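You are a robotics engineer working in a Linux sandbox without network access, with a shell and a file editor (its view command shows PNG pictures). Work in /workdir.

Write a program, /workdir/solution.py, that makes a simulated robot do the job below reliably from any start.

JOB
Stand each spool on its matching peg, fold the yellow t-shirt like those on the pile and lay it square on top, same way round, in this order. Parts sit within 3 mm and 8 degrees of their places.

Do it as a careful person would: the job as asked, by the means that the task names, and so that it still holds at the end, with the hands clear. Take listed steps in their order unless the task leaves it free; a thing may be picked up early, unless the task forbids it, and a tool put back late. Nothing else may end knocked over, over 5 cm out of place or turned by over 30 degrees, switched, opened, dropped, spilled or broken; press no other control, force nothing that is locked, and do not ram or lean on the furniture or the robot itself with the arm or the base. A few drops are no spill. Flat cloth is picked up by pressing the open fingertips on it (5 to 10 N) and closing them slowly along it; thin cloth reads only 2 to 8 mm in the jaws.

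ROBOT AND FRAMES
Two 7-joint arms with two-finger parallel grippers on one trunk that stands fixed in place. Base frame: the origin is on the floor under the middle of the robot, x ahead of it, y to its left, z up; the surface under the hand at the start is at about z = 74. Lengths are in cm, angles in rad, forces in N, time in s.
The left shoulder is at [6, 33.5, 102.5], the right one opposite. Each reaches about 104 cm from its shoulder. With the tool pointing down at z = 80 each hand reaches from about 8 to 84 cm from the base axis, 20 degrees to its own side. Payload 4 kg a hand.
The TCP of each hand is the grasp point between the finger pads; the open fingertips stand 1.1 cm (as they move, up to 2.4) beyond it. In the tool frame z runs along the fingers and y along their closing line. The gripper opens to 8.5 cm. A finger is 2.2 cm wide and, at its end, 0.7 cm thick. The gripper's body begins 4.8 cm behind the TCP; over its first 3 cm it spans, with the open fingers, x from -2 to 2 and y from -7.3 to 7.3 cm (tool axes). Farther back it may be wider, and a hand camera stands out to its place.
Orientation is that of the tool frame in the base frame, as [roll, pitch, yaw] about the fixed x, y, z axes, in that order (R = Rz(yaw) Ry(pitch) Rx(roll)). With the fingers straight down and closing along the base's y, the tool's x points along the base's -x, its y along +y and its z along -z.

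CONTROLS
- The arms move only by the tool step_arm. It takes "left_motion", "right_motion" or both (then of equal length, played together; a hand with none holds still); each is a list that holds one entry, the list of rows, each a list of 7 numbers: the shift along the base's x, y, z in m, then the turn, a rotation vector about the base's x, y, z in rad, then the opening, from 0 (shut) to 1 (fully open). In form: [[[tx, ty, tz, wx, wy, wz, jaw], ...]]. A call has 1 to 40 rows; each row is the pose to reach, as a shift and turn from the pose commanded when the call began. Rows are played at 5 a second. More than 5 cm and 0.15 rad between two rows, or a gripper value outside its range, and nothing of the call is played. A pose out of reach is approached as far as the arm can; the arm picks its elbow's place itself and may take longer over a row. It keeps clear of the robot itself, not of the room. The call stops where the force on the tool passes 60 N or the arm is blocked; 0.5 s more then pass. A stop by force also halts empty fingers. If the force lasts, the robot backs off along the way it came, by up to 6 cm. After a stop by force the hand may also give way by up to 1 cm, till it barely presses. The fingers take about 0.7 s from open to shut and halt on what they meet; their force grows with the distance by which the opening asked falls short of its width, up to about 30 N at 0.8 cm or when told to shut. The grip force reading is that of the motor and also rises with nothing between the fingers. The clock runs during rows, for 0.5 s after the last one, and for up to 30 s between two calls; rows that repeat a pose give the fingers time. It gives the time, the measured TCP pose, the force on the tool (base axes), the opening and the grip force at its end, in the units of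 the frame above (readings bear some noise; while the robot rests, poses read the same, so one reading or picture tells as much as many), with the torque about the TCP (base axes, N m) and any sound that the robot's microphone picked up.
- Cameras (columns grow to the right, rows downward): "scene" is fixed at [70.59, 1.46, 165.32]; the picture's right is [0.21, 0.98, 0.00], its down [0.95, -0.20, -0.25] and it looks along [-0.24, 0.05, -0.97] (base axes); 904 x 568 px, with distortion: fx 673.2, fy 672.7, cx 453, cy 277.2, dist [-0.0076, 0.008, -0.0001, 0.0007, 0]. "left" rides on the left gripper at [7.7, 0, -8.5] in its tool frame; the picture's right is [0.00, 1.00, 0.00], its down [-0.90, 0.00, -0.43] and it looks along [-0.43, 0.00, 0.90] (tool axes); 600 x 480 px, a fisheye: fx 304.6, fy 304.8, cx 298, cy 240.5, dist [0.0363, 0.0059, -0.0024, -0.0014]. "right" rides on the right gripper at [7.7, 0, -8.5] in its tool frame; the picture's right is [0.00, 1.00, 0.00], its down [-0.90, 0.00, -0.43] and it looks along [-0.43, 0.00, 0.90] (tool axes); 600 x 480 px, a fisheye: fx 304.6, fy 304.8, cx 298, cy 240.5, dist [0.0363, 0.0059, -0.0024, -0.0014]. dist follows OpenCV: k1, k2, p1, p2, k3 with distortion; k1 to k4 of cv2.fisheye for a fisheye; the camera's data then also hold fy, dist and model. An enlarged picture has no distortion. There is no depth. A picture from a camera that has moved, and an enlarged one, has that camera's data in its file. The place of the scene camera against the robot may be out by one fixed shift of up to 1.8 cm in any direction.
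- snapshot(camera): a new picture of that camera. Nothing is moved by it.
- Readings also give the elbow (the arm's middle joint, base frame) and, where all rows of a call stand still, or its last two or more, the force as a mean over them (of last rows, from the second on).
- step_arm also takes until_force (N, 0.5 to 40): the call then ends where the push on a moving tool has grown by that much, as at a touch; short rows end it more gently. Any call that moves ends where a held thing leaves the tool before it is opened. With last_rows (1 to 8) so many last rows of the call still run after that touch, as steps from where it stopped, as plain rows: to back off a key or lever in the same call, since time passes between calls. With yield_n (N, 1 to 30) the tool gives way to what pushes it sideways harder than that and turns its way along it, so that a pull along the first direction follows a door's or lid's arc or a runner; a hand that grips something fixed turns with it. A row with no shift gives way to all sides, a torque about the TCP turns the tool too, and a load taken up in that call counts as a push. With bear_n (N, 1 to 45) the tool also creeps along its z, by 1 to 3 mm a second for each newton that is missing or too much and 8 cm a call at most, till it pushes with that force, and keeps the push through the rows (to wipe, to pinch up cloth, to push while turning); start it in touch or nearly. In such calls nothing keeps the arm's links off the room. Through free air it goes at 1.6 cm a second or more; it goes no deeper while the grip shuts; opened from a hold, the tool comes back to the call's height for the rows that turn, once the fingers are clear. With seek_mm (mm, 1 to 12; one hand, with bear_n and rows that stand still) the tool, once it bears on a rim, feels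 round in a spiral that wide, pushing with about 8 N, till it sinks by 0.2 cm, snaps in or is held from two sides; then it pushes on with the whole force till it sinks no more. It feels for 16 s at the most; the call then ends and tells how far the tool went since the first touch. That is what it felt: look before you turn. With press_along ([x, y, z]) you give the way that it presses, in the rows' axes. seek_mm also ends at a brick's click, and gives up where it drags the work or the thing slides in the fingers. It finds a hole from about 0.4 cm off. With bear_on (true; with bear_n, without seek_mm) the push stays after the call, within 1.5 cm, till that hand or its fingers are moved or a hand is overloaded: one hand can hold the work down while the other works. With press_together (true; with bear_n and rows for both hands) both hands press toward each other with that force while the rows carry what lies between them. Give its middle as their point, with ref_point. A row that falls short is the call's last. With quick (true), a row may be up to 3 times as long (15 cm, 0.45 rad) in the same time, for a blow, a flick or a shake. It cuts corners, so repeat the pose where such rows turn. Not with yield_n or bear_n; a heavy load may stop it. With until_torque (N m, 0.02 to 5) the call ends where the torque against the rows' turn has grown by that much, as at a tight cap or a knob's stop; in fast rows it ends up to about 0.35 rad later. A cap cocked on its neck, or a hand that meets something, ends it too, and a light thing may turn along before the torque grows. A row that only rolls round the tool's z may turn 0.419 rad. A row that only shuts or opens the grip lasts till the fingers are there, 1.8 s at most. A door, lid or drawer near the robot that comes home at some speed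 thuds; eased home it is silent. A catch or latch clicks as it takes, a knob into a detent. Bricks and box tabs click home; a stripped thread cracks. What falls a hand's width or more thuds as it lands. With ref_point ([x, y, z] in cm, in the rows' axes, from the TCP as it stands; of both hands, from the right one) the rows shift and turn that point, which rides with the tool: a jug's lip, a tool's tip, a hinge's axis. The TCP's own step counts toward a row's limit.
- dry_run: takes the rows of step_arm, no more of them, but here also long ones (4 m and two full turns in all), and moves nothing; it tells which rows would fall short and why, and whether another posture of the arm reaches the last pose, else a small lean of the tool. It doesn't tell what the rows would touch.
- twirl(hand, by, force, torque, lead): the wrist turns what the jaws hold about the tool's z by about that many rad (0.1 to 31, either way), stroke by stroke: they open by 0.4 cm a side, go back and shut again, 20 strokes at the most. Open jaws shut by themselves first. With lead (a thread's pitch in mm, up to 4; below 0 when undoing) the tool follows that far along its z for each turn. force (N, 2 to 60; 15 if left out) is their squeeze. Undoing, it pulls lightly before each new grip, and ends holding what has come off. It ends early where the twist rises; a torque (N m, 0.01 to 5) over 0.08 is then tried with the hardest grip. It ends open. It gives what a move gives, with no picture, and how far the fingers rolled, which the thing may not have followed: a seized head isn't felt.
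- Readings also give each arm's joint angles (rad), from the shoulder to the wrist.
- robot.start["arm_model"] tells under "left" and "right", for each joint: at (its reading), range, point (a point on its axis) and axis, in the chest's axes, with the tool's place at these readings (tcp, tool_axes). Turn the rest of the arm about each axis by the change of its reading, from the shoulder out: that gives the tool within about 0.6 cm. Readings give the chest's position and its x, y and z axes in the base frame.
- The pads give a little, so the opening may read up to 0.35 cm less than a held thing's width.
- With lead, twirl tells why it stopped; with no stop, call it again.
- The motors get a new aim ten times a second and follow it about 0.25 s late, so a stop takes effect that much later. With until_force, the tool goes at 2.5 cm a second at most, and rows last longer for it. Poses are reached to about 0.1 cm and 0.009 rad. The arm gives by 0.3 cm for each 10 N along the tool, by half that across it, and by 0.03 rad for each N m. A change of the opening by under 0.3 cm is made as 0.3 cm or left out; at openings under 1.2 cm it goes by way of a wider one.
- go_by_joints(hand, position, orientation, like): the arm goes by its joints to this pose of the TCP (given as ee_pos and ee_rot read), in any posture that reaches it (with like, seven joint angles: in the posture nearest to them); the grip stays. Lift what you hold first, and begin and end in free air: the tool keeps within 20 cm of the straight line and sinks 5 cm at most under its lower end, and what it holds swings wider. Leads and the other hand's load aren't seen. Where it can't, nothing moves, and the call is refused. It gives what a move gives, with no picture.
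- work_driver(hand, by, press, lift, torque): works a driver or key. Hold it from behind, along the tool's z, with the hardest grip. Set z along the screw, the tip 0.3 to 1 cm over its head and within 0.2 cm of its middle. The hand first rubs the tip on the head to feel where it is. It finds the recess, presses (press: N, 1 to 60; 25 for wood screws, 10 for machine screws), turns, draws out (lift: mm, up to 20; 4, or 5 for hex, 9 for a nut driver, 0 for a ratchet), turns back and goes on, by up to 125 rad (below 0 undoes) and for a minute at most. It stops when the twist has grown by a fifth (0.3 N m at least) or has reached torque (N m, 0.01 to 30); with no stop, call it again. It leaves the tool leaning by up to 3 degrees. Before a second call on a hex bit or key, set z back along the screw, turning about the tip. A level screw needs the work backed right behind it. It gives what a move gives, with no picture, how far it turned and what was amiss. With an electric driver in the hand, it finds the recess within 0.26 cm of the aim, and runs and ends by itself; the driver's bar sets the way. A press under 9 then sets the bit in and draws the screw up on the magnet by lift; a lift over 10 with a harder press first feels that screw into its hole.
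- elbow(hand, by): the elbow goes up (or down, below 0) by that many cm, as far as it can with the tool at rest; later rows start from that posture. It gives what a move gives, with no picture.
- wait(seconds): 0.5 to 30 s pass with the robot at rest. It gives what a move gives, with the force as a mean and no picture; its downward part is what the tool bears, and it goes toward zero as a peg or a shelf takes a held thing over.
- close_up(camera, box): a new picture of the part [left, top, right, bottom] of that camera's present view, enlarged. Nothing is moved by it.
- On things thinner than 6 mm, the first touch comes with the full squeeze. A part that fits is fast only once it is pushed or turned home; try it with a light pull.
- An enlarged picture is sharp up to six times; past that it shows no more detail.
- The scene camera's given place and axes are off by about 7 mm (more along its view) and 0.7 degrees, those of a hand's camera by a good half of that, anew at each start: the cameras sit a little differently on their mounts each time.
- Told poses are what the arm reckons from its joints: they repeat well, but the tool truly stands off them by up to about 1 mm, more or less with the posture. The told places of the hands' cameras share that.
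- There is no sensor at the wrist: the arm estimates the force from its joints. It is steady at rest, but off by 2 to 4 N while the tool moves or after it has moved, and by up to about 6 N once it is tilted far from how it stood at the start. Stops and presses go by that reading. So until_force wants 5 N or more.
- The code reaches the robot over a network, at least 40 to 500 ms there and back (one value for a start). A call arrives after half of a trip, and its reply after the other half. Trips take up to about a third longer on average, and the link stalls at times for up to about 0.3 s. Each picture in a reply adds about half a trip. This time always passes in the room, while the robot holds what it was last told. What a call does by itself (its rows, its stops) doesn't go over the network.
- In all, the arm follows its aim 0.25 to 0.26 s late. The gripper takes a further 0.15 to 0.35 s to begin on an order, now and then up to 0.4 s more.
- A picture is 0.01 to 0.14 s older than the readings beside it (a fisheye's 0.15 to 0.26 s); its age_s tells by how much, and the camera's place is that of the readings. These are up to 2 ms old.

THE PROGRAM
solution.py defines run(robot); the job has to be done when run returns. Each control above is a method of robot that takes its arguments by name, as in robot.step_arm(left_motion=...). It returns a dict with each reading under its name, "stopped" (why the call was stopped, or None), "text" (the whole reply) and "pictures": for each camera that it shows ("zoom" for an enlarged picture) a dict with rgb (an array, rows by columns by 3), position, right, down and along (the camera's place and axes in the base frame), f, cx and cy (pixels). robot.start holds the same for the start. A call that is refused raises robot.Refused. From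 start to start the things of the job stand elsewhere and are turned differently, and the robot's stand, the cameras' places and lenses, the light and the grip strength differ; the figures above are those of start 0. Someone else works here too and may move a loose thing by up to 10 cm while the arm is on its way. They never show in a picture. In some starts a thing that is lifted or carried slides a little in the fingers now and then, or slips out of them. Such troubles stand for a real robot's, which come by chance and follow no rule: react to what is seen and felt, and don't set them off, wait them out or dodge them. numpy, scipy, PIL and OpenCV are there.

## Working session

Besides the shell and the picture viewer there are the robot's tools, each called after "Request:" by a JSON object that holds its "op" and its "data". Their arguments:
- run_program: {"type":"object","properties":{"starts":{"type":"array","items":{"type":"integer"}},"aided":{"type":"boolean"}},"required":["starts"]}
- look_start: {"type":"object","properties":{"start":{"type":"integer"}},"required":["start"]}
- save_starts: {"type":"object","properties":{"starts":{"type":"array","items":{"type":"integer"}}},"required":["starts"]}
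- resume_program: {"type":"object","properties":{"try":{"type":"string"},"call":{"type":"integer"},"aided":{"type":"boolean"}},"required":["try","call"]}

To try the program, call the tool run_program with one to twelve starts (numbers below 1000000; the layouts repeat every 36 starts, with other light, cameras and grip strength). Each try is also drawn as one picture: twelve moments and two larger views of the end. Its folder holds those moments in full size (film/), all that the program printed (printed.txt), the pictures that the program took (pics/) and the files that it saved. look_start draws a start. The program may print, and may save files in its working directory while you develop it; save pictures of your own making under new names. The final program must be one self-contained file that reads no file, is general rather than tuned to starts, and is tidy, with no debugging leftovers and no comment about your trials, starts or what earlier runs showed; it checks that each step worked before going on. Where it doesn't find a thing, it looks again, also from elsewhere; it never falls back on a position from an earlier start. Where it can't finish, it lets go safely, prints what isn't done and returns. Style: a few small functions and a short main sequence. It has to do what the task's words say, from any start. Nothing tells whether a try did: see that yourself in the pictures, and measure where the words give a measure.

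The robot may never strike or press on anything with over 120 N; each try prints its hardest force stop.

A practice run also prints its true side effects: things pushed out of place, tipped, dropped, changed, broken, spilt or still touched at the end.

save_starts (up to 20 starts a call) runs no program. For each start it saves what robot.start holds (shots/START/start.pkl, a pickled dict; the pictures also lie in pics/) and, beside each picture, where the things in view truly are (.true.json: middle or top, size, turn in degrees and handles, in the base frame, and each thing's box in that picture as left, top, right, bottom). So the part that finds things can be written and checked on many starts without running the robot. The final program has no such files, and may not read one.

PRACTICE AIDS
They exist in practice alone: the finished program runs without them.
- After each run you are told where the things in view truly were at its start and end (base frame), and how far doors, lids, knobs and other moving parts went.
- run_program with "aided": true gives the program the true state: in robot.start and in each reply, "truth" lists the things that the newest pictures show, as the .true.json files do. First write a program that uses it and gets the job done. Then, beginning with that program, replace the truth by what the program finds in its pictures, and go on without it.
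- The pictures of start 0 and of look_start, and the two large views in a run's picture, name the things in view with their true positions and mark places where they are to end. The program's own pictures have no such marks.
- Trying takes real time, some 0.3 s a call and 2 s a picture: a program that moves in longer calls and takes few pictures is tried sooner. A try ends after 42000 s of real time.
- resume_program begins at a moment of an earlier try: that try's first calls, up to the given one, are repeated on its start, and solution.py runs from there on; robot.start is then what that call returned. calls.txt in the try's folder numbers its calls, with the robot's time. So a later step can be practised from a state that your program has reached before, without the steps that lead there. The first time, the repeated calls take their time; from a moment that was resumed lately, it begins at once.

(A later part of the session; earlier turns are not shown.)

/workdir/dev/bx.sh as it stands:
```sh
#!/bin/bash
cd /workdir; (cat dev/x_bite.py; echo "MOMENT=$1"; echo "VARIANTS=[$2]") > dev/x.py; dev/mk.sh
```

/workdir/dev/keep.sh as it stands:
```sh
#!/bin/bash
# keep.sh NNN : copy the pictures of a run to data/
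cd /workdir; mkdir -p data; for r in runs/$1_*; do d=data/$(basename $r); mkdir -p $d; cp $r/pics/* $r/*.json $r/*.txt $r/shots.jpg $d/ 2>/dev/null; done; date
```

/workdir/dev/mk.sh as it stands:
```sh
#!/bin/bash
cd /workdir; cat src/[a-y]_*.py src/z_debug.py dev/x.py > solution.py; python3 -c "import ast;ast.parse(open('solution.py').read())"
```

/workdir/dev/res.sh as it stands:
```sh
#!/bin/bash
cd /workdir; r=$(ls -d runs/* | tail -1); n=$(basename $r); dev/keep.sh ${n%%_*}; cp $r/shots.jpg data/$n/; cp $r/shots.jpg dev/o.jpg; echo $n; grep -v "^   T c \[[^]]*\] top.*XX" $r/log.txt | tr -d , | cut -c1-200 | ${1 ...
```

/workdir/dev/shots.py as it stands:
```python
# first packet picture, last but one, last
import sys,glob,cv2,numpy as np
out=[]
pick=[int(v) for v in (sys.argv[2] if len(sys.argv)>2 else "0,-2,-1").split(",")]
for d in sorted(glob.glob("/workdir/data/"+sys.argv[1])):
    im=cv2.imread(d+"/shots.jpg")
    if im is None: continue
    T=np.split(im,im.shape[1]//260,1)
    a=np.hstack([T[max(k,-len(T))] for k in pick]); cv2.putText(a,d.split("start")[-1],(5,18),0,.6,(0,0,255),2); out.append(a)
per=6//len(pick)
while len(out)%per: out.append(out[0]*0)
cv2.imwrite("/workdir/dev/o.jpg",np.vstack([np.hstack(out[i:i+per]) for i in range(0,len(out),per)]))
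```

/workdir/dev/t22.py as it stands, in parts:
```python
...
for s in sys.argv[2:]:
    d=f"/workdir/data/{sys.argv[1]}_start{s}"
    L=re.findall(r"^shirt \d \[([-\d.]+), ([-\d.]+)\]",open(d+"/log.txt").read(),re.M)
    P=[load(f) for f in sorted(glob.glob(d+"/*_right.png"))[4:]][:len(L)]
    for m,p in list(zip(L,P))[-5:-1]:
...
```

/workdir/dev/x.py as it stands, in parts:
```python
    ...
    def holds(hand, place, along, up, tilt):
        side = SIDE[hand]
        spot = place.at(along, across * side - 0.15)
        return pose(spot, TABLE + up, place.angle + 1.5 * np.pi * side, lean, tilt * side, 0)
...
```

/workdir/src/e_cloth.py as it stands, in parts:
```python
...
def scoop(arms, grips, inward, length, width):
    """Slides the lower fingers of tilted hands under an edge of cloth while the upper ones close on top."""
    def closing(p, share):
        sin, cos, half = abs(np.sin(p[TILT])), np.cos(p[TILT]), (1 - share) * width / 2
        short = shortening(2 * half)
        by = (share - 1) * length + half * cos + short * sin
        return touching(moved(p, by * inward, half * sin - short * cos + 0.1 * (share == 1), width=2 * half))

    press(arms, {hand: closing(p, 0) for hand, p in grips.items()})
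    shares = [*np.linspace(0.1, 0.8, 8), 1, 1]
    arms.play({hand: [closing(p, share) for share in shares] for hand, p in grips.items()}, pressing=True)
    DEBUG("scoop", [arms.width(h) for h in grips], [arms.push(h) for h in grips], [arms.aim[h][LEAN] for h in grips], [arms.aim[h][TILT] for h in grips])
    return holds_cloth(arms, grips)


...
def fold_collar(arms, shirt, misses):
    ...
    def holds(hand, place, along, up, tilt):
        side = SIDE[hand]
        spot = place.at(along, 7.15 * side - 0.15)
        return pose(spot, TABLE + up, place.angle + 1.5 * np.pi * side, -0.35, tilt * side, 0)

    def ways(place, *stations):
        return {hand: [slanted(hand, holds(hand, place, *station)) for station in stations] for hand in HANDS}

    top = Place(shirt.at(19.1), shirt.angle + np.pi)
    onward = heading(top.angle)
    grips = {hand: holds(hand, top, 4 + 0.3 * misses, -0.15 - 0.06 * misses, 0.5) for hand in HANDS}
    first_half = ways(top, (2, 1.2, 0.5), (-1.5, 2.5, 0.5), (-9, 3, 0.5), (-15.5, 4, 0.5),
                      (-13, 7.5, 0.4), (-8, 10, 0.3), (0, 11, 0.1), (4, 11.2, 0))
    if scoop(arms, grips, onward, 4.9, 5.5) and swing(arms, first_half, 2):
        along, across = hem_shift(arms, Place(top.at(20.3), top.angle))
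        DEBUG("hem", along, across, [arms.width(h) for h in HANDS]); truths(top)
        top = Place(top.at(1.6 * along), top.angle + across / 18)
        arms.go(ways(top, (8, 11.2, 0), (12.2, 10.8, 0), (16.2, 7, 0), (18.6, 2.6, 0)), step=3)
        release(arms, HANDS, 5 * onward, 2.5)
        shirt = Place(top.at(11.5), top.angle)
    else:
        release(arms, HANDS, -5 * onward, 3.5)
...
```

View /workdir/dev/o.jpg

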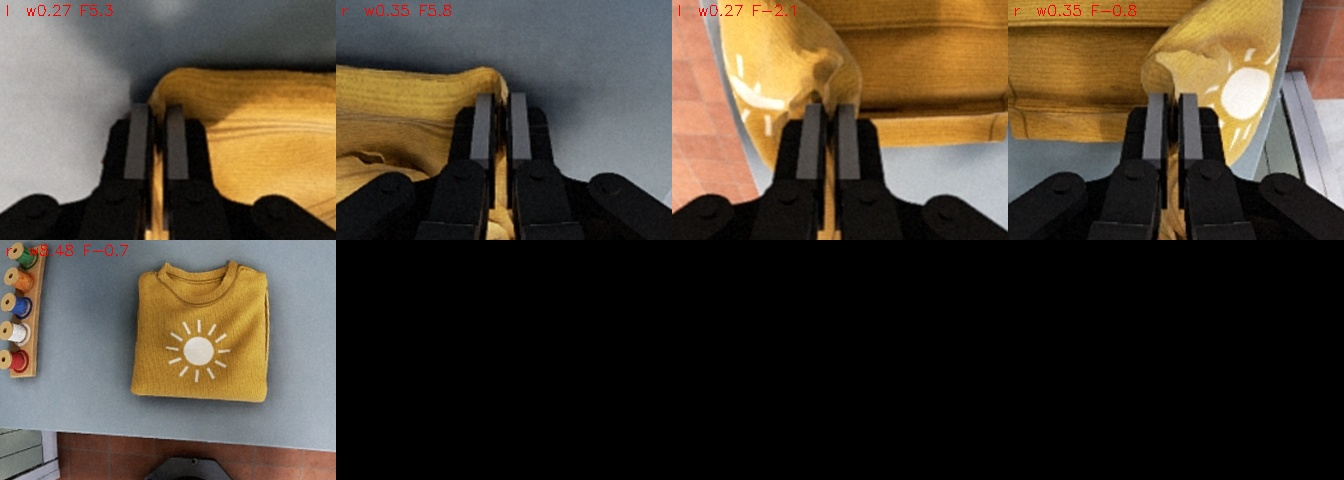

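```bash
cd /workdir && dev/bx.sh 279 "dict(tilt=0.12, length=4.2, along=3.6, width=4.2, lean=-0.25, z=-0.2, full=True)"; cat > dev/t23.py <<'EOF'
import sys,glob
from dev.sv import *
from dev.cam import topview
rows=[]
for pat in sys.argv[1:]:
  for d in sorted(glob.glob("/workdir/data/"+pat+"*")):
    F=sorted(glob.glob(d+"/*_right.png"))
    im=cv2.imread(F[-1])[0:240,180:420]
    im=cv2.resize(im,(420,420),interpolation=cv2.INTER_CUBIC); cv2.putText(im,d.split("/")[-1],(5,15),0,.5,(0,0,255),1); rows.append(im)
n=min(4,len(rows))
while len(rows)%n: rows.append(rows[0]*0)
cv2.imwrite("/workdir/dev/o.jpg",np.vstack([np.hstack(rows[i:i+n]) for i in range(0,len(rows),n)]))
EOF
```

```text
(no output)
```

Request:
{"op": "resume_program", "data": {"try": "054_start279", "call": 131, "aided": true}}

```text
start 279: the program ran to its end; ended at 308 s after 21 calls; force stops 0; side effects: none; picture: runs/059_start279/film.png
truly, at the start (base frame, cm): red spool middle [55.5, 6.9, 76.0], turned 129.0 degrees; white spool middle [64.2, 17.6, 76.0], turned -2.0 degrees; blue spool middle [65.3, 6.1, 76.0], turned -34.0 degrees; orange spool middle [54.1, 12.7, 76.0], turned -3.0 degrees; green spool middle [74.2, 12.1, 76.0], turned 73.0 degrees; yellow t-shirt middle [67.5, -15.0, 74.2], its own corners (two of the hem, then the upper outer ends) [[47.0, -30.0, 74.2], [47.0, 0.1, 74.3], [77.6, 8.1, 74.3], [77.6, -38.0, 74.3]], the middle of its top edge [85.5, -15.0, 74.2], 100% lying open; spool holder middle [64.0, 24.5, 76.3], turned 0.0 degrees
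truly, at the end (base frame, cm): red spool middle [54.9, 24.6, 77.6], turned 157.0 degrees; white spool middle [59.5, 24.5, 77.6], turned 47.0 degrees; blue spool middle [64.1, 24.5, 77.6], turned -9.0 degrees; orange spool middle [68.6, 24.5, 77.6], turned 36.0 degrees; green spool middle [73.3, 24.4, 77.6], turned 90.0 degrees; yellow t-shirt middle [58.1, -4.8, 75.2], its own corners (two of the hem, then the upper outer ends) [[66.9, -0.5, 75.7], [67.2, -9.3, 75.5], [60.4, -1.4, 75.3], [59.9, -6.7, 74.5]], the middle of its top edge [67.2, -4.3, 74.9], 28% lying open; spool holder middle [64.0, 24.5, 76.3], turned 0.0 degrees
```

```bash
cd /workdir && dev/res.sh; dev/py dev/t23.py 056 058 059
```

```text
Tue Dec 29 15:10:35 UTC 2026
059_start279
VARIANT {'tilt': 0.12 'length': 4.2 'along': 3.6 'width': 4.2 'lean': -0.25 'z': -0.2 'full': True}
scoop [0.24 0.32] [6.0 6.7] [-0.25 -0.25] [0.12 -0.12]
hem -0.8 -0.05 [0.19 0.27]
   T c [5.0 -0.0 2.8] top 86.5 neck [2.7 -0.2 11.2] corners [19.3 3.8 1.8] [19.6 -4.0 1.7] [2.1 3.6 5.6] [6.7 -0.1 1.5]
folded [58.52 -4.92] 1.75 misfit 1.53 print [-3.22 0.28] 0.0 extent [-9.14 -8.97] [9.63 9.12]
   T c [-0.4 0.1 1.2] top 77.3 neck [8.7 0.4 0.9] corners [8.5 4.2 1.7] [8.5 -4.6 1.5] [2.0 3.5 1.3] [1.3 -1.8 0.5]
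```

View /workdir/dev/o.jpg

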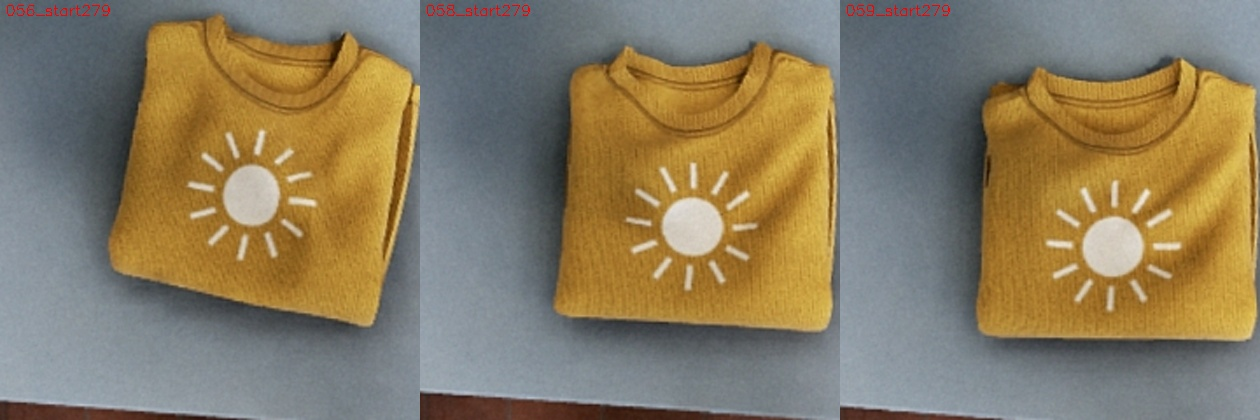

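```bash
cd /workdir && cat > dev/e.py <<'EOF'
from dev.sub import sub
sub('e_cloth.py', "place.angle + 1.5 * np.pi * side, -0.35, tilt * side, 0)", "place.angle + 1.5 * np.pi * side, -0.25, tilt * side, 0)")
sub('e_cloth.py', "holds(hand, top, 4 + 0.3 * misses, -0.15 - 0.06 * misses, 0.5)", "holds(hand, top, 4.2 + 0.3 * misses, -0.2 - 0.06 * misses, 0.12)")
sub('e_cloth.py', "scoop(arms, grips, onward, 4.9, 5.5)", "scoop(arms, grips, onward, 4.7 + 0.3 * misses, 4.7 + 0.3 * misses)")
sub('e_cloth.py', "Slides the lower fingers of tilted hands under an edge of cloth while the upper ones close on top.", "Slides the lower fingers of tilted hands against an edge of cloth while the upper ones close on top of it.")
EOF
dev/py dev/e.py; cp dev/x_full.py dev/x.py; dev/mk.sh; dev/py dev/mock.py | tail -8; cat dev/sum.sh
```

```text
28 (47.0, -20.0, None, None, None) 182s [[0.32, 0.5], [0.3, 0.5], [[-0.25, -0.25], [0.12, -0.12]], 0.45, [[0.0], [0.55]]] {}
29 (47.0, -20.0, None, None, None) 182s [[0.32, 0.5], [0.3, 0.5], [[-0.25, -0.25], [0.12, -0.12]], 0.45, [[0.0], [0.55]]] {}
30 (47.0, -20.0, None, None, None) 182s [[0.32, 0.5], [0.3, 0.5], [[-0.25, -0.25], [0.12, -0.12]], 0.45, [[0.0], [0.55]]] {}
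31 (47.0, -20.0, 67.5, -59.2, 26.0) 182s [[0.32, 0.5], [0.3, 0.5], [[-0.25, -0.25], [0.12, -0.12]], 0.45, [[0.0], [0.55]]] {}
32 (47.0, -25.0, 69.1, -63.5, 14.0) 185s [[0.3, 0.5], [0.3, 0.5], [[-0.25, -0.25], [0.12, -0.12]], 0.63, [[-0.06], [0.55]]] {}
33 (52.0, -10.0, None, None, None) 162s [[0.71, 0.71], [0.35, 0.5], [[-0.25, -0.25], [0.12, -0.12]], 0.5, [[0.0], [0.55]]] {}
34 (47.0, -20.0, None, None, None) 182s [[0.32, 0.5], [0.3, 0.5], [[-0.25, -0.25], [0.12, -0.12]], 0.45, [[0.0], [0.55]]] {}
35 (47.0, -20.0, 56.3, -53.8, -2.0) 182s [[0.32, 0.5], [0.3, 0.5], [[-0.25, -0.25], [0.12, -0.12]], 0.45, [[0.0], [0.55]]] {}
#!/bin/bash
cd /workdir; for r in data/$1_*; do echo "== $(basename $r) picks $(grep -c ^pick $r/log.txt) seats $(grep -c ^seat $r/log.txt) shirts $(grep -c ^shirt $r/log.txt) slides $(grep -c ^slid $r/log.txt)"; grep -E '^(pinch|scoop|hem|SWING|FAILED|NOT SEEN|right|LANDED|FINAL)' $r/log.txt | tr -d , | sed -E 's/(scoop \[[^]]*\]).*/\1/; s/(pinch \[[^]]*\]).*/\1/; s/(spread [^ ]*).*/\1/' | tr '\n' ';'; echo; grep -E 'NOTE|TEXT ' $r/log.txt | cut -c1-200 | head -4; done
```

Request:
{"op": "run_program", "data": {"starts": [263,279,221,288,289,290,291,292,294,297,300,301], "aided": true}}

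```text
start 263: the program ran to its end; ended at 394 s after 179 calls; force stops 0; side effects: none; picture: runs/060_start263/film.png
truly, at the start (base frame, cm): red spool middle [59.6, 8.4, 76.0], turned -129.0 degrees; white spool middle [52.5, 11.4, 76.0], turned 85.0 degrees; blue spool middle [52.9, 32.5, 76.0], turned 166.0 degrees; orange spool middle [82.9, 4.6, 76.0], turned 10.0 degrees; green spool middle [67.4, 11.4, 76.0], turned -59.0 degrees; yellow t-shirt middle [67.5, -15.0, 74.2], its own corners (two of the hem, then the upper outer ends) [[47.0, -30.1, 74.2], [47.0, 0.1, 74.3], [77.6, 8.0, 74.3], [77.6, -38.0, 74.3]], the middle of its top edge [85.5, -15.0, 74.2], 100% lying open; spool holder middle [64.0, 24.5, 76.3], turned 0.0 degrees; folded green t-shirt middle [67.3, -52.5, 77.0], turned -77.0 degrees
truly, at the end (base frame, cm): red spool middle [54.7, 24.5, 77.6], turned -108.0 degrees; white spool middle [59.4, 24.5, 77.6], turned 109.0 degrees; blue spool middle [64.0, 24.6, 77.6], turned 167.0 degrees; orange spool middle [68.5, 24.6, 77.6], turned 35.0 degrees; green spool middle [73.2, 24.6, 77.6], turned -37.0 degrees; yellow t-shirt middle [67.4, -52.9, 79.2], its own corners (two of the hem, then the upper outer ends) [[74.5, -46.1, 79.1], [76.3, -56.3, 79.0], [69.7, -48.3, 79.4], [71.9, -55.3, 78.6]], the middle of its top edge [76.9, -51.7, 78.2], 28% lying open; spool holder middle [64.0, 24.5, 76.3], turned 0.0 degrees; folded green t-shirt middle [67.3, -52.5, 77.0], turned -77.0 degrees; folded blue t-shirt middle [67.7, -51.6, 75.0], turned -80.0 degrees
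Done: the spools are on their pegs and the folded shirt is on the pile.

start 279: the program ran to its end; ended at 368 s after 182 calls; force stops 0; side effects: none; picture: runs/060_start279/film.png
truly, at the start (base frame, cm): red spool middle [55.5, 6.9, 76.0], turned 129.0 degrees; white spool middle [64.2, 17.6, 76.0], turned -2.0 degrees; blue spool middle [65.3, 6.1, 76.0], turned -34.0 degrees; orange spool middle [54.1, 12.7, 76.0], turned -3.0 degrees; green spool middle [74.2, 12.1, 76.0], turned 73.0 degrees; yellow t-shirt middle [67.5, -15.0, 74.2], its own corners (two of the hem, then the upper outer ends) [[47.0, -30.0, 74.2], [47.0, 0.1, 74.3], [77.6, 8.1, 74.3], [77.6, -38.0, 74.3]], the middle of its top edge [85.5, -15.0, 74.2], 100% lying open; spool holder middle [64.0, 24.5, 76.3], turned 0.0 degrees
truly, at the end (base frame, cm): red spool middle [54.8, 24.5, 77.6], turned 156.0 degrees; white spool middle [59.4, 24.5, 77.6], turned 47.0 degrees; blue spool middle [64.0, 24.6, 77.6], turned -9.0 degrees; orange spool middle [68.7, 24.5, 77.6], turned 36.0 degrees; green spool middle [73.3, 24.5, 77.6], turned 90.0 degrees; yellow t-shirt middle [58.4, -52.5, 79.2], its own corners (two of the hem, then the upper outer ends) [[67.3, -46.5, 79.1], [67.5, -56.1, 79.0], [61.5, -48.9, 79.7], [61.8, -55.4, 78.7]], the middle of its top edge [67.2, -51.3, 78.8], 27% lying open; spool holder middle [64.0, 24.5, 76.3], turned 0.0 degrees; folded green t-shirt middle [58.9, -52.5, 77.0], turned -86.0 degrees; folded blue t-shirt middle [59.4, -51.8, 75.0], turned -88.0 degrees
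Done: the spools are on their pegs and the folded shirt is on the pile.

start 221: the program ran to its end; ended at 417 s after 192 calls; force stops 0; side effects: none; picture: runs/060_start221/film.png
truly, at the start (base frame, cm): red spool middle [69.6, -1.6, 76.0], turned -23.0 degrees; white spool middle [57.3, 5.1, 76.0], turned 28.0 degrees; blue spool middle [53.0, 15.4, 76.0], turned 49.0 degrees; orange spool middle [56.8, -2.7, 76.0], turned 106.0 degrees; green spool middle [80.6, 8.5, 76.0], turned 164.0 degrees; yellow t-shirt middle [72.5, -25.0, 74.2], its own corners (two of the hem, then the upper outer ends) [[52.0, -40.1, 74.2], [52.0, -9.9, 74.3], [82.6, -2.0, 74.3], [82.6, -48.0, 74.3]], the middle of its top edge [90.5, -25.0, 74.2], 100% lying open; spool holder middle [69.0, 14.5, 76.3], turned 0.0 degrees
truly, at the end (base frame, cm): red spool middle [60.1, 14.6, 77.6], turned 1.0 degrees; white spool middle [64.7, 14.6, 77.6], turned 57.0 degrees; blue spool middle [69.3, 14.6, 77.6], turned 71.0 degrees; orange spool middle [73.9, 14.4, 77.6], turned 142.0 degrees; green spool middle [78.5, 14.4, 77.6], turned -167.0 degrees; yellow t-shirt middle [67.7, -60.3, 79.3], its own corners (two of the hem, then the upper outer ends) [[76.0, -56.0, 79.0], [76.4, -63.1, 79.0], [70.5, -56.4, 79.9], [72.8, -61.5, 78.7]], the middle of its top edge [76.4, -58.9, 78.8], 27% lying open; spool holder middle [69.3, 14.5, 76.3], turned -1.0 degrees
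Done: the spools are on their pegs and the folded shirt is on the pile.

start 288: the program ran to its end; ended at 375 s after 182 calls; force stops 0; side effects: none; picture: runs/060_start288/film.png
truly, at the start (base frame, cm): red spool middle [53.3, 16.1, 76.0], turned 106.0 degrees; white spool middle [67.8, 2.9, 76.0], turned -94.0 degrees; blue spool middle [76.2, 17.1, 76.0], turned -178.0 degrees; orange spool middle [67.3, 8.1, 76.0], turned -53.0 degrees; green spool middle [58.4, 5.3, 76.0], turned -78.0 degrees; yellow t-shirt middle [72.5, -15.0, 74.2], its own corners (two of the hem, then the upper outer ends) [[52.0, -30.1, 74.2], [52.0, 0.1, 74.3], [82.6, 8.0, 74.3], [82.6, -38.0, 74.3]], the middle of its top edge [90.5, -15.0, 74.2], 100% lying open; spool holder middle [69.0, 24.5, 76.3], turned 0.0 degrees
truly, at the end (base frame, cm): red spool middle [60.1, 24.7, 77.6], turned 127.0 degrees; white spool middle [64.7, 24.7, 77.6], turned -71.0 degrees; blue spool middle [69.3, 24.7, 77.6], turned -131.0 degrees; orange spool middle [73.9, 24.6, 77.6], turned 2.0 degrees; green spool middle [78.5, 24.6, 77.6], turned -50.0 degrees; yellow t-shirt middle [72.3, -50.9, 79.2], its own corners (two of the hem, then the upper outer ends) [[79.8, -44.8, 79.1], [81.5, -53.5, 79.0], [74.5, -46.1, 79.5], [76.6, -53.1, 78.8]], the middle of its top edge [81.0, -49.8, 78.8], 27% lying open; spool holder middle [69.2, 24.6, 76.3], turned -1.0 degrees; folded green t-shirt middle [72.7, -51.3, 77.0], turned -85.0 degrees
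Done: the spools are on their pegs and the folded shirt is on the pile.

start 289: the program ran to its end; ended at 436 s after 182 calls; force stops 0; side effects: none; picture: runs/060_start289/film.png
truly, at the start (base frame, cm): red spool middle [65.3, 8.0, 76.0], turned 132.0 degrees; white spool middle [52.5, 9.5, 76.0], turned 41.0 degrees; blue spool middle [58.4, 12.8, 76.0], turned 32.0 degrees; orange spool middle [48.8, 21.9, 76.0], turned -125.0 degrees; green spool middle [74.5, 14.6, 76.0], turned 39.0 degrees; yellow t-shirt middle [67.5, -15.0, 74.2], its own corners (two of the hem, then the upper outer ends) [[47.0, -30.1, 74.2], [47.0, 0.1, 74.3], [77.6, 8.0, 74.3], [77.6, -38.0, 74.3]], the middle of its top edge [85.5, -15.0, 74.2], 100% lying open; spool holder middle [64.0, 24.5, 76.3], turned 0.0 degrees
truly, at the end (base frame, cm): red spool middle [54.7, 24.5, 77.6], turned 155.0 degrees; white spool middle [59.4, 24.4, 77.6], turned 72.0 degrees; blue spool middle [63.9, 24.5, 77.6], turned 53.0 degrees; orange spool middle [68.6, 24.4, 77.6], turned -109.0 degrees; green spool middle [73.2, 24.4, 77.6], turned 55.0 degrees; yellow t-shirt middle [61.4, -50.6, 79.2], its own corners (two of the hem, then the upper outer ends) [[69.1, -44.0, 79.1], [70.3, -53.2, 79.0], [64.0, -46.0, 79.6], [65.2, -53.5, 78.8]], the middle of its top edge [70.6, -49.2, 78.9], 27% lying open; spool holder middle [64.0, 24.4, 76.3], turned 0.0 degrees; folded green t-shirt middle [62.1, -50.7, 77.0], turned -83.0 degrees; folded blue t-shirt middle [62.6, -49.8, 75.0], turned -85.0 degrees
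Done: the spools are on their pegs and the folded shirt is on the pile.

start 290: the program ran to its end; ended at 420 s after 200 calls; force stops 0; side effects: none; picture: runs/060_start290/film.png
truly, at the start (base frame, cm): red spool middle [68.1, 2.6, 76.0], turned -125.0 degrees; white spool middle [60.1, 3.6, 76.0], turned -57.0 degrees; blue spool middle [59.8, 10.1, 76.0], turned -97.0 degrees; orange spool middle [48.1, 1.5, 76.0], turned -164.0 degrees; green spool middle [85.7, 3.0, 76.0], turned 117.0 degrees; yellow t-shirt middle [67.5, -20.0, 74.2], its own corners (two of the hem, then the upper outer ends) [[47.0, -35.0, 74.2], [47.0, -4.9, 74.3], [77.6, 3.1, 74.3], [77.6, -43.0, 74.3]], the middle of its top edge [85.5, -20.0, 74.2], 100% lying open; spool holder middle [64.0, 19.5, 76.3], turned 0.0 degrees; folded green t-shirt middle [63.1, -57.3, 77.0], turned -115.0 degrees
truly, at the end (base frame, cm): red spool middle [54.9, 19.7, 77.6], turned -99.0 degrees; white spool middle [59.4, 19.6, 77.6], turned -30.0 degrees; blue spool middle [64.0, 19.6, 77.6], turned -74.0 degrees; orange spool middle [68.6, 19.4, 77.6], turned -127.0 degrees; green spool middle [73.3, 19.4, 77.6], turned 138.0 degrees; yellow t-shirt middle [62.9, -57.1, 79.2], its own corners (two of the hem, then the upper outer ends) [[71.2, -57.0, 79.0], [69.1, -63.4, 79.1], [67.6, -54.3, 79.4], [64.6, -62.0, 79.0]], the middle of its top edge [71.3, -61.5, 78.2], 28% lying open; spool holder middle [64.0, 19.5, 76.3], turned -1.0 degrees; folded green t-shirt middle [63.1, -57.3, 77.0], turned -115.0 degrees; folded blue t-shirt middle [63.4, -57.1, 75.0], turned -118.0 degrees
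Done: the spools are on their pegs and the folded shirt is on the pile.

start 291: the program ran to its end; ended at 380 s after 182 calls; force stops 0; side effects: none; picture: runs/060_start291/film.png
truly, at the start (base frame, cm): red spool middle [48.7, 11.1, 76.0], turned 89.0 degrees; white spool middle [63.2, 12.6, 76.0], turned -136.0 degrees; blue spool middle [47.9, 25.4, 76.0], turned -175.0 degrees; orange spool middle [57.4, 13.7, 76.0], turned -24.0 degrees; green spool middle [73.1, 19.6, 76.0], turned -38.0 degrees; yellow t-shirt middle [67.5, -10.0, 74.2], its own corners (two of the hem, then the upper outer ends) [[47.0, -25.0, 74.2], [47.0, 5.1, 74.3], [77.6, 13.1, 74.3], [77.6, -33.0, 74.3]], the middle of its top edge [85.5, -10.0, 74.2], 100% lying open; spool holder middle [64.0, 29.5, 76.3], turned 0.0 degrees
truly, at the end (base frame, cm): red spool middle [54.7, 29.5, 77.6], turned 115.0 degrees; white spool middle [59.3, 29.5, 77.6], turned -114.0 degrees; blue spool middle [63.9, 29.5, 77.6], turned -165.0 degrees; orange spool middle [68.5, 29.5, 77.6], turned -2.0 degrees; green spool middle [73.1, 29.6, 77.6], turned -27.0 degrees; yellow t-shirt middle [59.0, -45.2, 79.2], its own corners (two of the hem, then the upper outer ends) [[68.2, -42.5, 79.0], [65.5, -51.7, 79.0], [63.2, -41.8, 79.4], [61.8, -49.6, 78.8]], the middle of its top edge [67.7, -49.5, 78.2], 28% lying open; spool holder middle [63.9, 29.5, 76.3], turned 0.0 degrees; folded green t-shirt middle [59.4, -45.4, 77.0], turned -105.0 degrees; folded blue t-shirt middle [59.7, -45.0, 75.0], turned -108.0 degrees
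Done: the spools are on their pegs and the folded shirt is on the pile.

start 292: the program ran to its end; ended at 470 s after 214 calls; force stops 0; side effects: none; picture: runs/060_start292/film.png
truly, at the start (base frame, cm): red spool middle [81.5, 9.5, 76.0], turned -71.0 degrees; white spool middle [68.2, 12.0, 76.0], turned 150.0 degrees; blue spool middle [55.8, 1.2, 76.0], turned -151.0 degrees; orange spool middle [55.5, 10.8, 76.0], turned -60.0 degrees; green spool middle [48.3, 13.0, 76.0], turned 130.0 degrees; yellow t-shirt middle [67.5, -20.0, 74.2], its own corners (two of the hem, then the upper outer ends) [[47.0, -35.0, 74.2], [47.0, -4.9, 74.3], [77.6, 3.1, 74.3], [77.6, -43.0, 74.3]], the middle of its top edge [85.5, -20.0, 74.2], 100% lying open; spool holder middle [64.0, 19.5, 76.3], turned 0.0 degrees
truly, at the end (base frame, cm): red spool middle [54.6, 19.5, 77.6], turned -54.0 degrees; white spool middle [59.2, 19.4, 77.6], turned -180.0 degrees; blue spool middle [63.9, 19.5, 77.6], turned -118.0 degrees; orange spool middle [68.4, 19.6, 77.6], turned -35.0 degrees; green spool middle [73.1, 19.6, 77.6], turned 155.0 degrees; yellow t-shirt middle [60.7, -58.8, 79.3], its own corners (two of the hem, then the upper outer ends) [[69.2, -53.7, 79.0], [70.1, -61.8, 79.0], [62.5, -54.5, 79.8], [64.1, -60.9, 78.6]], the middle of its top edge [69.3, -57.3, 78.8], 27% lying open; spool holder middle [63.9, 19.5, 76.3], turned 0.0 degrees; folded green t-shirt middle [61.1, -58.6, 77.0], turned -81.0 degrees; folded blue t-shirt middle [61.6, -57.7, 75.0], turned -84.0 degrees
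Done: the spools are on their pegs and the folded shirt is on the pile.

start 294: the program ran to its end; ended at 431 s after 193 calls; force stops 0; side effects: none; picture: runs/060_start294/film.png
truly, at the start (base frame, cm): red spool middle [53.8, -1.1, 76.0], turned -42.0 degrees; white spool middle [60.6, 5.5, 76.0], turned -75.0 degrees; blue spool middle [68.1, 3.4, 76.0], turned -119.0 degrees; orange spool middle [54.0, 12.0, 76.0], turned 155.0 degrees; green spool middle [70.1, 9.8, 76.0], turned -95.0 degrees; yellow t-shirt middle [67.5, -20.0, 74.2], its own corners (two of the hem, then the upper outer ends) [[47.0, -35.0, 74.2], [47.0, -4.9, 74.3], [77.6, 3.1, 74.3], [77.6, -43.0, 74.3]], the middle of its top edge [85.5, -20.0, 74.2], 100% lying open; spool holder middle [64.0, 19.5, 76.3], turned 0.0 degrees
truly, at the end (base frame, cm): red spool middle [54.9, 19.5, 77.6], turned -6.0 degrees; white spool middle [59.5, 19.5, 77.6], turned -48.0 degrees; blue spool middle [64.0, 19.5, 77.6], turned -94.0 degrees; orange spool middle [68.6, 19.5, 77.6], turned 180.0 degrees; green spool middle [73.2, 19.5, 77.6], turned -98.0 degrees; yellow t-shirt middle [57.4, -53.7, 79.2], its own corners (two of the hem, then the upper outer ends) [[66.1, -49.2, 79.1], [66.2, -56.4, 78.9], [60.0, -49.7, 79.5], [60.7, -58.3, 79.0]], the middle of its top edge [66.2, -52.6, 78.8], 27% lying open; spool holder middle [64.0, 19.5, 76.3], turned 0.0 degrees; folded green t-shirt middle [58.0, -53.8, 77.0], turned -86.0 degrees; folded blue t-shirt middle [58.6, -53.2, 75.0], turned -89.0 degrees
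Done: the spools are on their pegs and the folded shirt is on the pile.

start 297: the program ran to its end; ended at 377 s after 184 calls; force stops 0; side effects: none; picture: runs/060_start297/film.png
truly, at the start (base frame, cm): red spool middle [60.2, 20.0, 76.0], turned -47.0 degrees; white spool middle [67.5, 16.1, 76.0], turned -125.0 degrees; blue spool middle [52.6, 21.6, 76.0], turned -113.0 degrees; orange spool middle [70.3, 21.6, 76.0], turned 89.0 degrees; green spool middle [48.2, 15.5, 76.0], turned 17.0 degrees; yellow t-shirt middle [67.5, -10.0, 74.2], its own corners (two of the hem, then the upper outer ends) [[47.0, -25.1, 74.2], [47.0, 5.1, 74.3], [77.6, 13.0, 74.3], [77.6, -33.0, 74.3]], the middle of its top edge [85.5, -10.0, 74.2], 100% lying open; spool holder middle [64.0, 29.5, 76.3], turned 0.0 degrees
truly, at the end (base frame, cm): red spool middle [54.5, 29.6, 77.6], turned -34.0 degrees; white spool middle [59.2, 29.6, 77.6], turned -109.0 degrees; blue spool middle [63.8, 29.6, 77.6], turned -99.0 degrees; orange spool middle [68.4, 29.6, 77.6], turned 73.0 degrees; green spool middle [73.0, 29.5, 77.6], turned 36.0 degrees; yellow t-shirt middle [57.5, -44.9, 79.3], its own corners (two of the hem, then the upper outer ends) [[66.4, -41.1, 79.1], [65.0, -50.9, 79.1], [61.3, -42.1, 80.9], [60.4, -42.9, 78.5]], the middle of its top edge [66.7, -46.2, 78.5], 28% lying open; folded green t-shirt middle [57.7, -45.1, 77.0], turned -97.0 degrees; spool holder middle [63.8, 29.6, 76.3], turned 0.0 degrees; folded blue t-shirt middle [58.2, -44.7, 75.0], turned -100.0 degrees
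Done: the spools are on their pegs and the folded shirt is on the pile.

start 300: the program ran to its end; ended at 403 s after 192 calls; force stops 0; side effects: none; picture: runs/060_start300/film.png
truly, at the start (base frame, cm): red spool middle [46.4, 20.3, 76.0], turned 172.0 degrees; white spool middle [57.9, 1.4, 76.0], turned 90.0 degrees; blue spool middle [66.2, 0.5, 76.0], turned 104.0 degrees; orange spool middle [51.4, 0.3, 76.0], turned 6.0 degrees; green spool middle [65.3, 8.7, 76.0], turned -45.0 degrees; yellow t-shirt middle [67.5, -20.0, 74.2], its own corners (two of the hem, then the upper outer ends) [[47.0, -35.1, 74.2], [47.0, -4.9, 74.3], [77.6, 3.0, 74.3], [77.6, -43.0, 74.3]], the middle of its top edge [85.5, -20.0, 74.2], 100% lying open; spool holder middle [64.0, 19.5, 76.3], turned 0.0 degrees
truly, at the end (base frame, cm): red spool middle [54.4, 19.5, 77.6], turned -171.0 degrees; white spool middle [59.1, 19.5, 77.6], turned 121.0 degrees; blue spool middle [63.7, 19.5, 77.6], turned 133.0 degrees; orange spool middle [68.3, 19.5, 77.6], turned 36.0 degrees; green spool middle [72.9, 19.5, 77.6], turned -23.0 degrees; yellow t-shirt middle [67.7, -58.5, 79.2], its own corners (two of the hem, then the upper outer ends) [[71.7, -51.0, 79.0], [76.8, -56.7, 79.0], [68.1, -53.5, 79.6], [71.5, -59.8, 78.6]], the middle of its top edge [75.6, -52.2, 78.2], 28% lying open; spool holder middle [63.7, 19.5, 76.3], turned 0.0 degrees
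Done: the spools are on their pegs and the folded shirt is on the pile.

start 301: the program ran to its end; ended at 449 s after 195 calls; force stops 0; side effects: none; picture: runs/060_start301/film.png
truly, at the start (base frame, cm): red spool middle [71.8, 12.8, 76.0], turned 162.0 degrees; white spool middle [48.0, 7.2, 76.0], turned -80.0 degrees; blue spool middle [55.8, 2.5, 76.0], turned -124.0 degrees; orange spool middle [73.8, 5.5, 76.0], turned -177.0 degrees; green spool middle [61.9, 0.1, 76.0], turned 66.0 degrees; yellow t-shirt middle [67.5, -20.0, 74.2], its own corners (two of the hem, then the upper outer ends) [[47.0, -35.1, 74.2], [47.0, -4.9, 74.3], [77.6, 3.0, 74.3], [77.6, -43.0, 74.3]], the middle of its top edge [85.5, -20.0, 74.2], 100% lying open; spool holder middle [64.0, 19.5, 76.3], turned 0.0 degrees
truly, at the end (base frame, cm): red spool middle [54.7, 19.6, 77.6], turned -135.0 degrees; white spool middle [59.4, 19.7, 77.6], turned -48.0 degrees; blue spool middle [64.0, 19.7, 77.6], turned -92.0 degrees; orange spool middle [68.6, 19.7, 77.6], turned -154.0 degrees; green spool middle [73.2, 19.7, 77.6], turned 97.0 degrees; yellow t-shirt middle [69.6, -56.9, 79.2], its own corners (two of the hem, then the upper outer ends) [[73.5, -49.3, 79.4], [77.6, -53.6, 79.1], [68.6, -52.1, 79.9], [74.8, -57.1, 79.0]], the middle of its top edge [77.2, -51.4, 78.5], 27% lying open; spool holder middle [64.0, 19.6, 76.3], turned 0.0 degrees
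Done: the spools are on their pegs and the folded shirt is on the pile.
```

```bash
cd /workdir && dev/keep.sh 060; dev/sum.sh 060; dev/py dev/shots.py '060_*' 0,-1
```

```text
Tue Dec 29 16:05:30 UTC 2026
== 060_start221 picks 5 seats 5 shirts 7 slides 1
pinch [0.4 0.36];pinch [0.4 0.4];scoop [0.23 0.36];hem -0.7 -0.2 [0.23 0.36];scoop [0.48];LANDED [0.08 0.58] 2.34;FINAL [0.19 0.6] 2.76;
   NOTE 250.3 step_arm left hand out of reach, approached as far as the arm can: row 6 (row 6: the arm would meet the other arm; short by 1.1 cm and 0.0 rad)
   TEXT 
== 060_start263 picks 5 seats 5 shirts 6 slides 1
pinch [0.43 0.43];pinch [0.43 0.43];scoop [0.32 0.43];hem -1.1 -0.6 [0.29 0.4];scoop [0.4];LANDED [0.48 -0.23] -1.56;FINAL [0.68 -0.27] -1.45;
== 060_start279 picks 5 seats 5 shirts 6 slides 1
pinch [0.49 0.41];pinch [0.43 0.35];scoop [0.35 0.41];hem -1.4 1.05 [0.35 0.41];scoop [0.51];LANDED [0.11 0.17] 1.6;FINAL [0.16 0.12] 1.36;
== 060_start288 picks 5 seats 5 shirts 6 slides 1
pinch [0.32 0.36];pinch [0.4 0.36];scoop [0.28 0.2];hem -0.8 0.2 [0.28 0.2];scoop [0.4];LANDED [0.23 0.58] 6.77;FINAL [0.46 0.72] 6.78;
== 060_start289 picks 5 seats 5 shirts 6 slides 1
pinch [0.4 0.4];pinch [0.4 0.4];scoop [0.33 0.44];hem -1.4 -0.7 [0.29 0.4];scoop [0.4];LANDED [-0.08 0.42] 2.93;FINAL [0.0 0.38] 3.23;
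== 060_start290 picks 5 seats 5 shirts 7 slides 2
pinch [0.39 0.39];pinch [0.37 0.32];scoop [0.32 0.37];hem -1.1 -0.95 [0.32 0.32];scoop [0.37];LANDED [0.38 0.2] 0.57;FINAL [0.31 0.17] 0.37;
== 060_start291 picks 5 seats 5 shirts 6 slides 1
pinch [0.36 0.23];pinch [0.4 0.4];scoop [0.43 0.49];hem -1.3 0.05 [0.4 0.49];scoop [0.4];LANDED [0.24 0.21] -1.96;FINAL [0.37 0.18] -2.19;
== 060_start292 picks 6 seats 5 shirts 8 slides 1
FAILED 3;pinch [0.39 0.39];pinch [0.44 0.32];scoop [0.28 0.37];hem -1.2 -0.7 [0.23 0.37];scoop [0.44];LANDED [-0.09 0.13] -0.45;FINAL [0.14 0.05] -0.18;
== 060_start294 picks 5 seats 5 shirts 7 slides 1
pinch [0.41 0.41];pinch [0.41 0.41];scoop [0.49 0.41];hem -1.4 1.05 [0.41 0.35];scoop [0.43];LANDED [-0.12 0.35] 2.9;FINAL [0.12 0.36] 3.25;
== 060_start297 picks 5 seats 6 shirts 6 slides 1
pinch [0.44 0.36];pinch [0.36 0.4];scoop [0.81 0.56];hem -1.0 -0.6 [0.44 0.52];scoop [0.4];LANDED [0.25 0.21] -0.41;FINAL [0.4 0.14] -0.16;
== 060_start300 picks 5 seats 5 shirts 7 slides 1
pinch [0.41 0.41];pinch [0.41 0.35];scoop [0.32 0.49];hem -1.2 -0.7 [0.32 0.43];scoop [0.41];LANDED [-0.11 -0.06] 0.17;FINAL [-0.11 -0.06] 0.22;
== 060_start301 picks 5 seats 5 shirts 7 slides 1
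pinch [0.41 0.41];pinch [0.41 0.41];scoop [0.32 0.35];hem -1.2 -1.1 [0.27 0.27];scoop [0.41];LANDED [0.15 0.54] 4.29;FINAL [0.14 0.5] 4.15;
```

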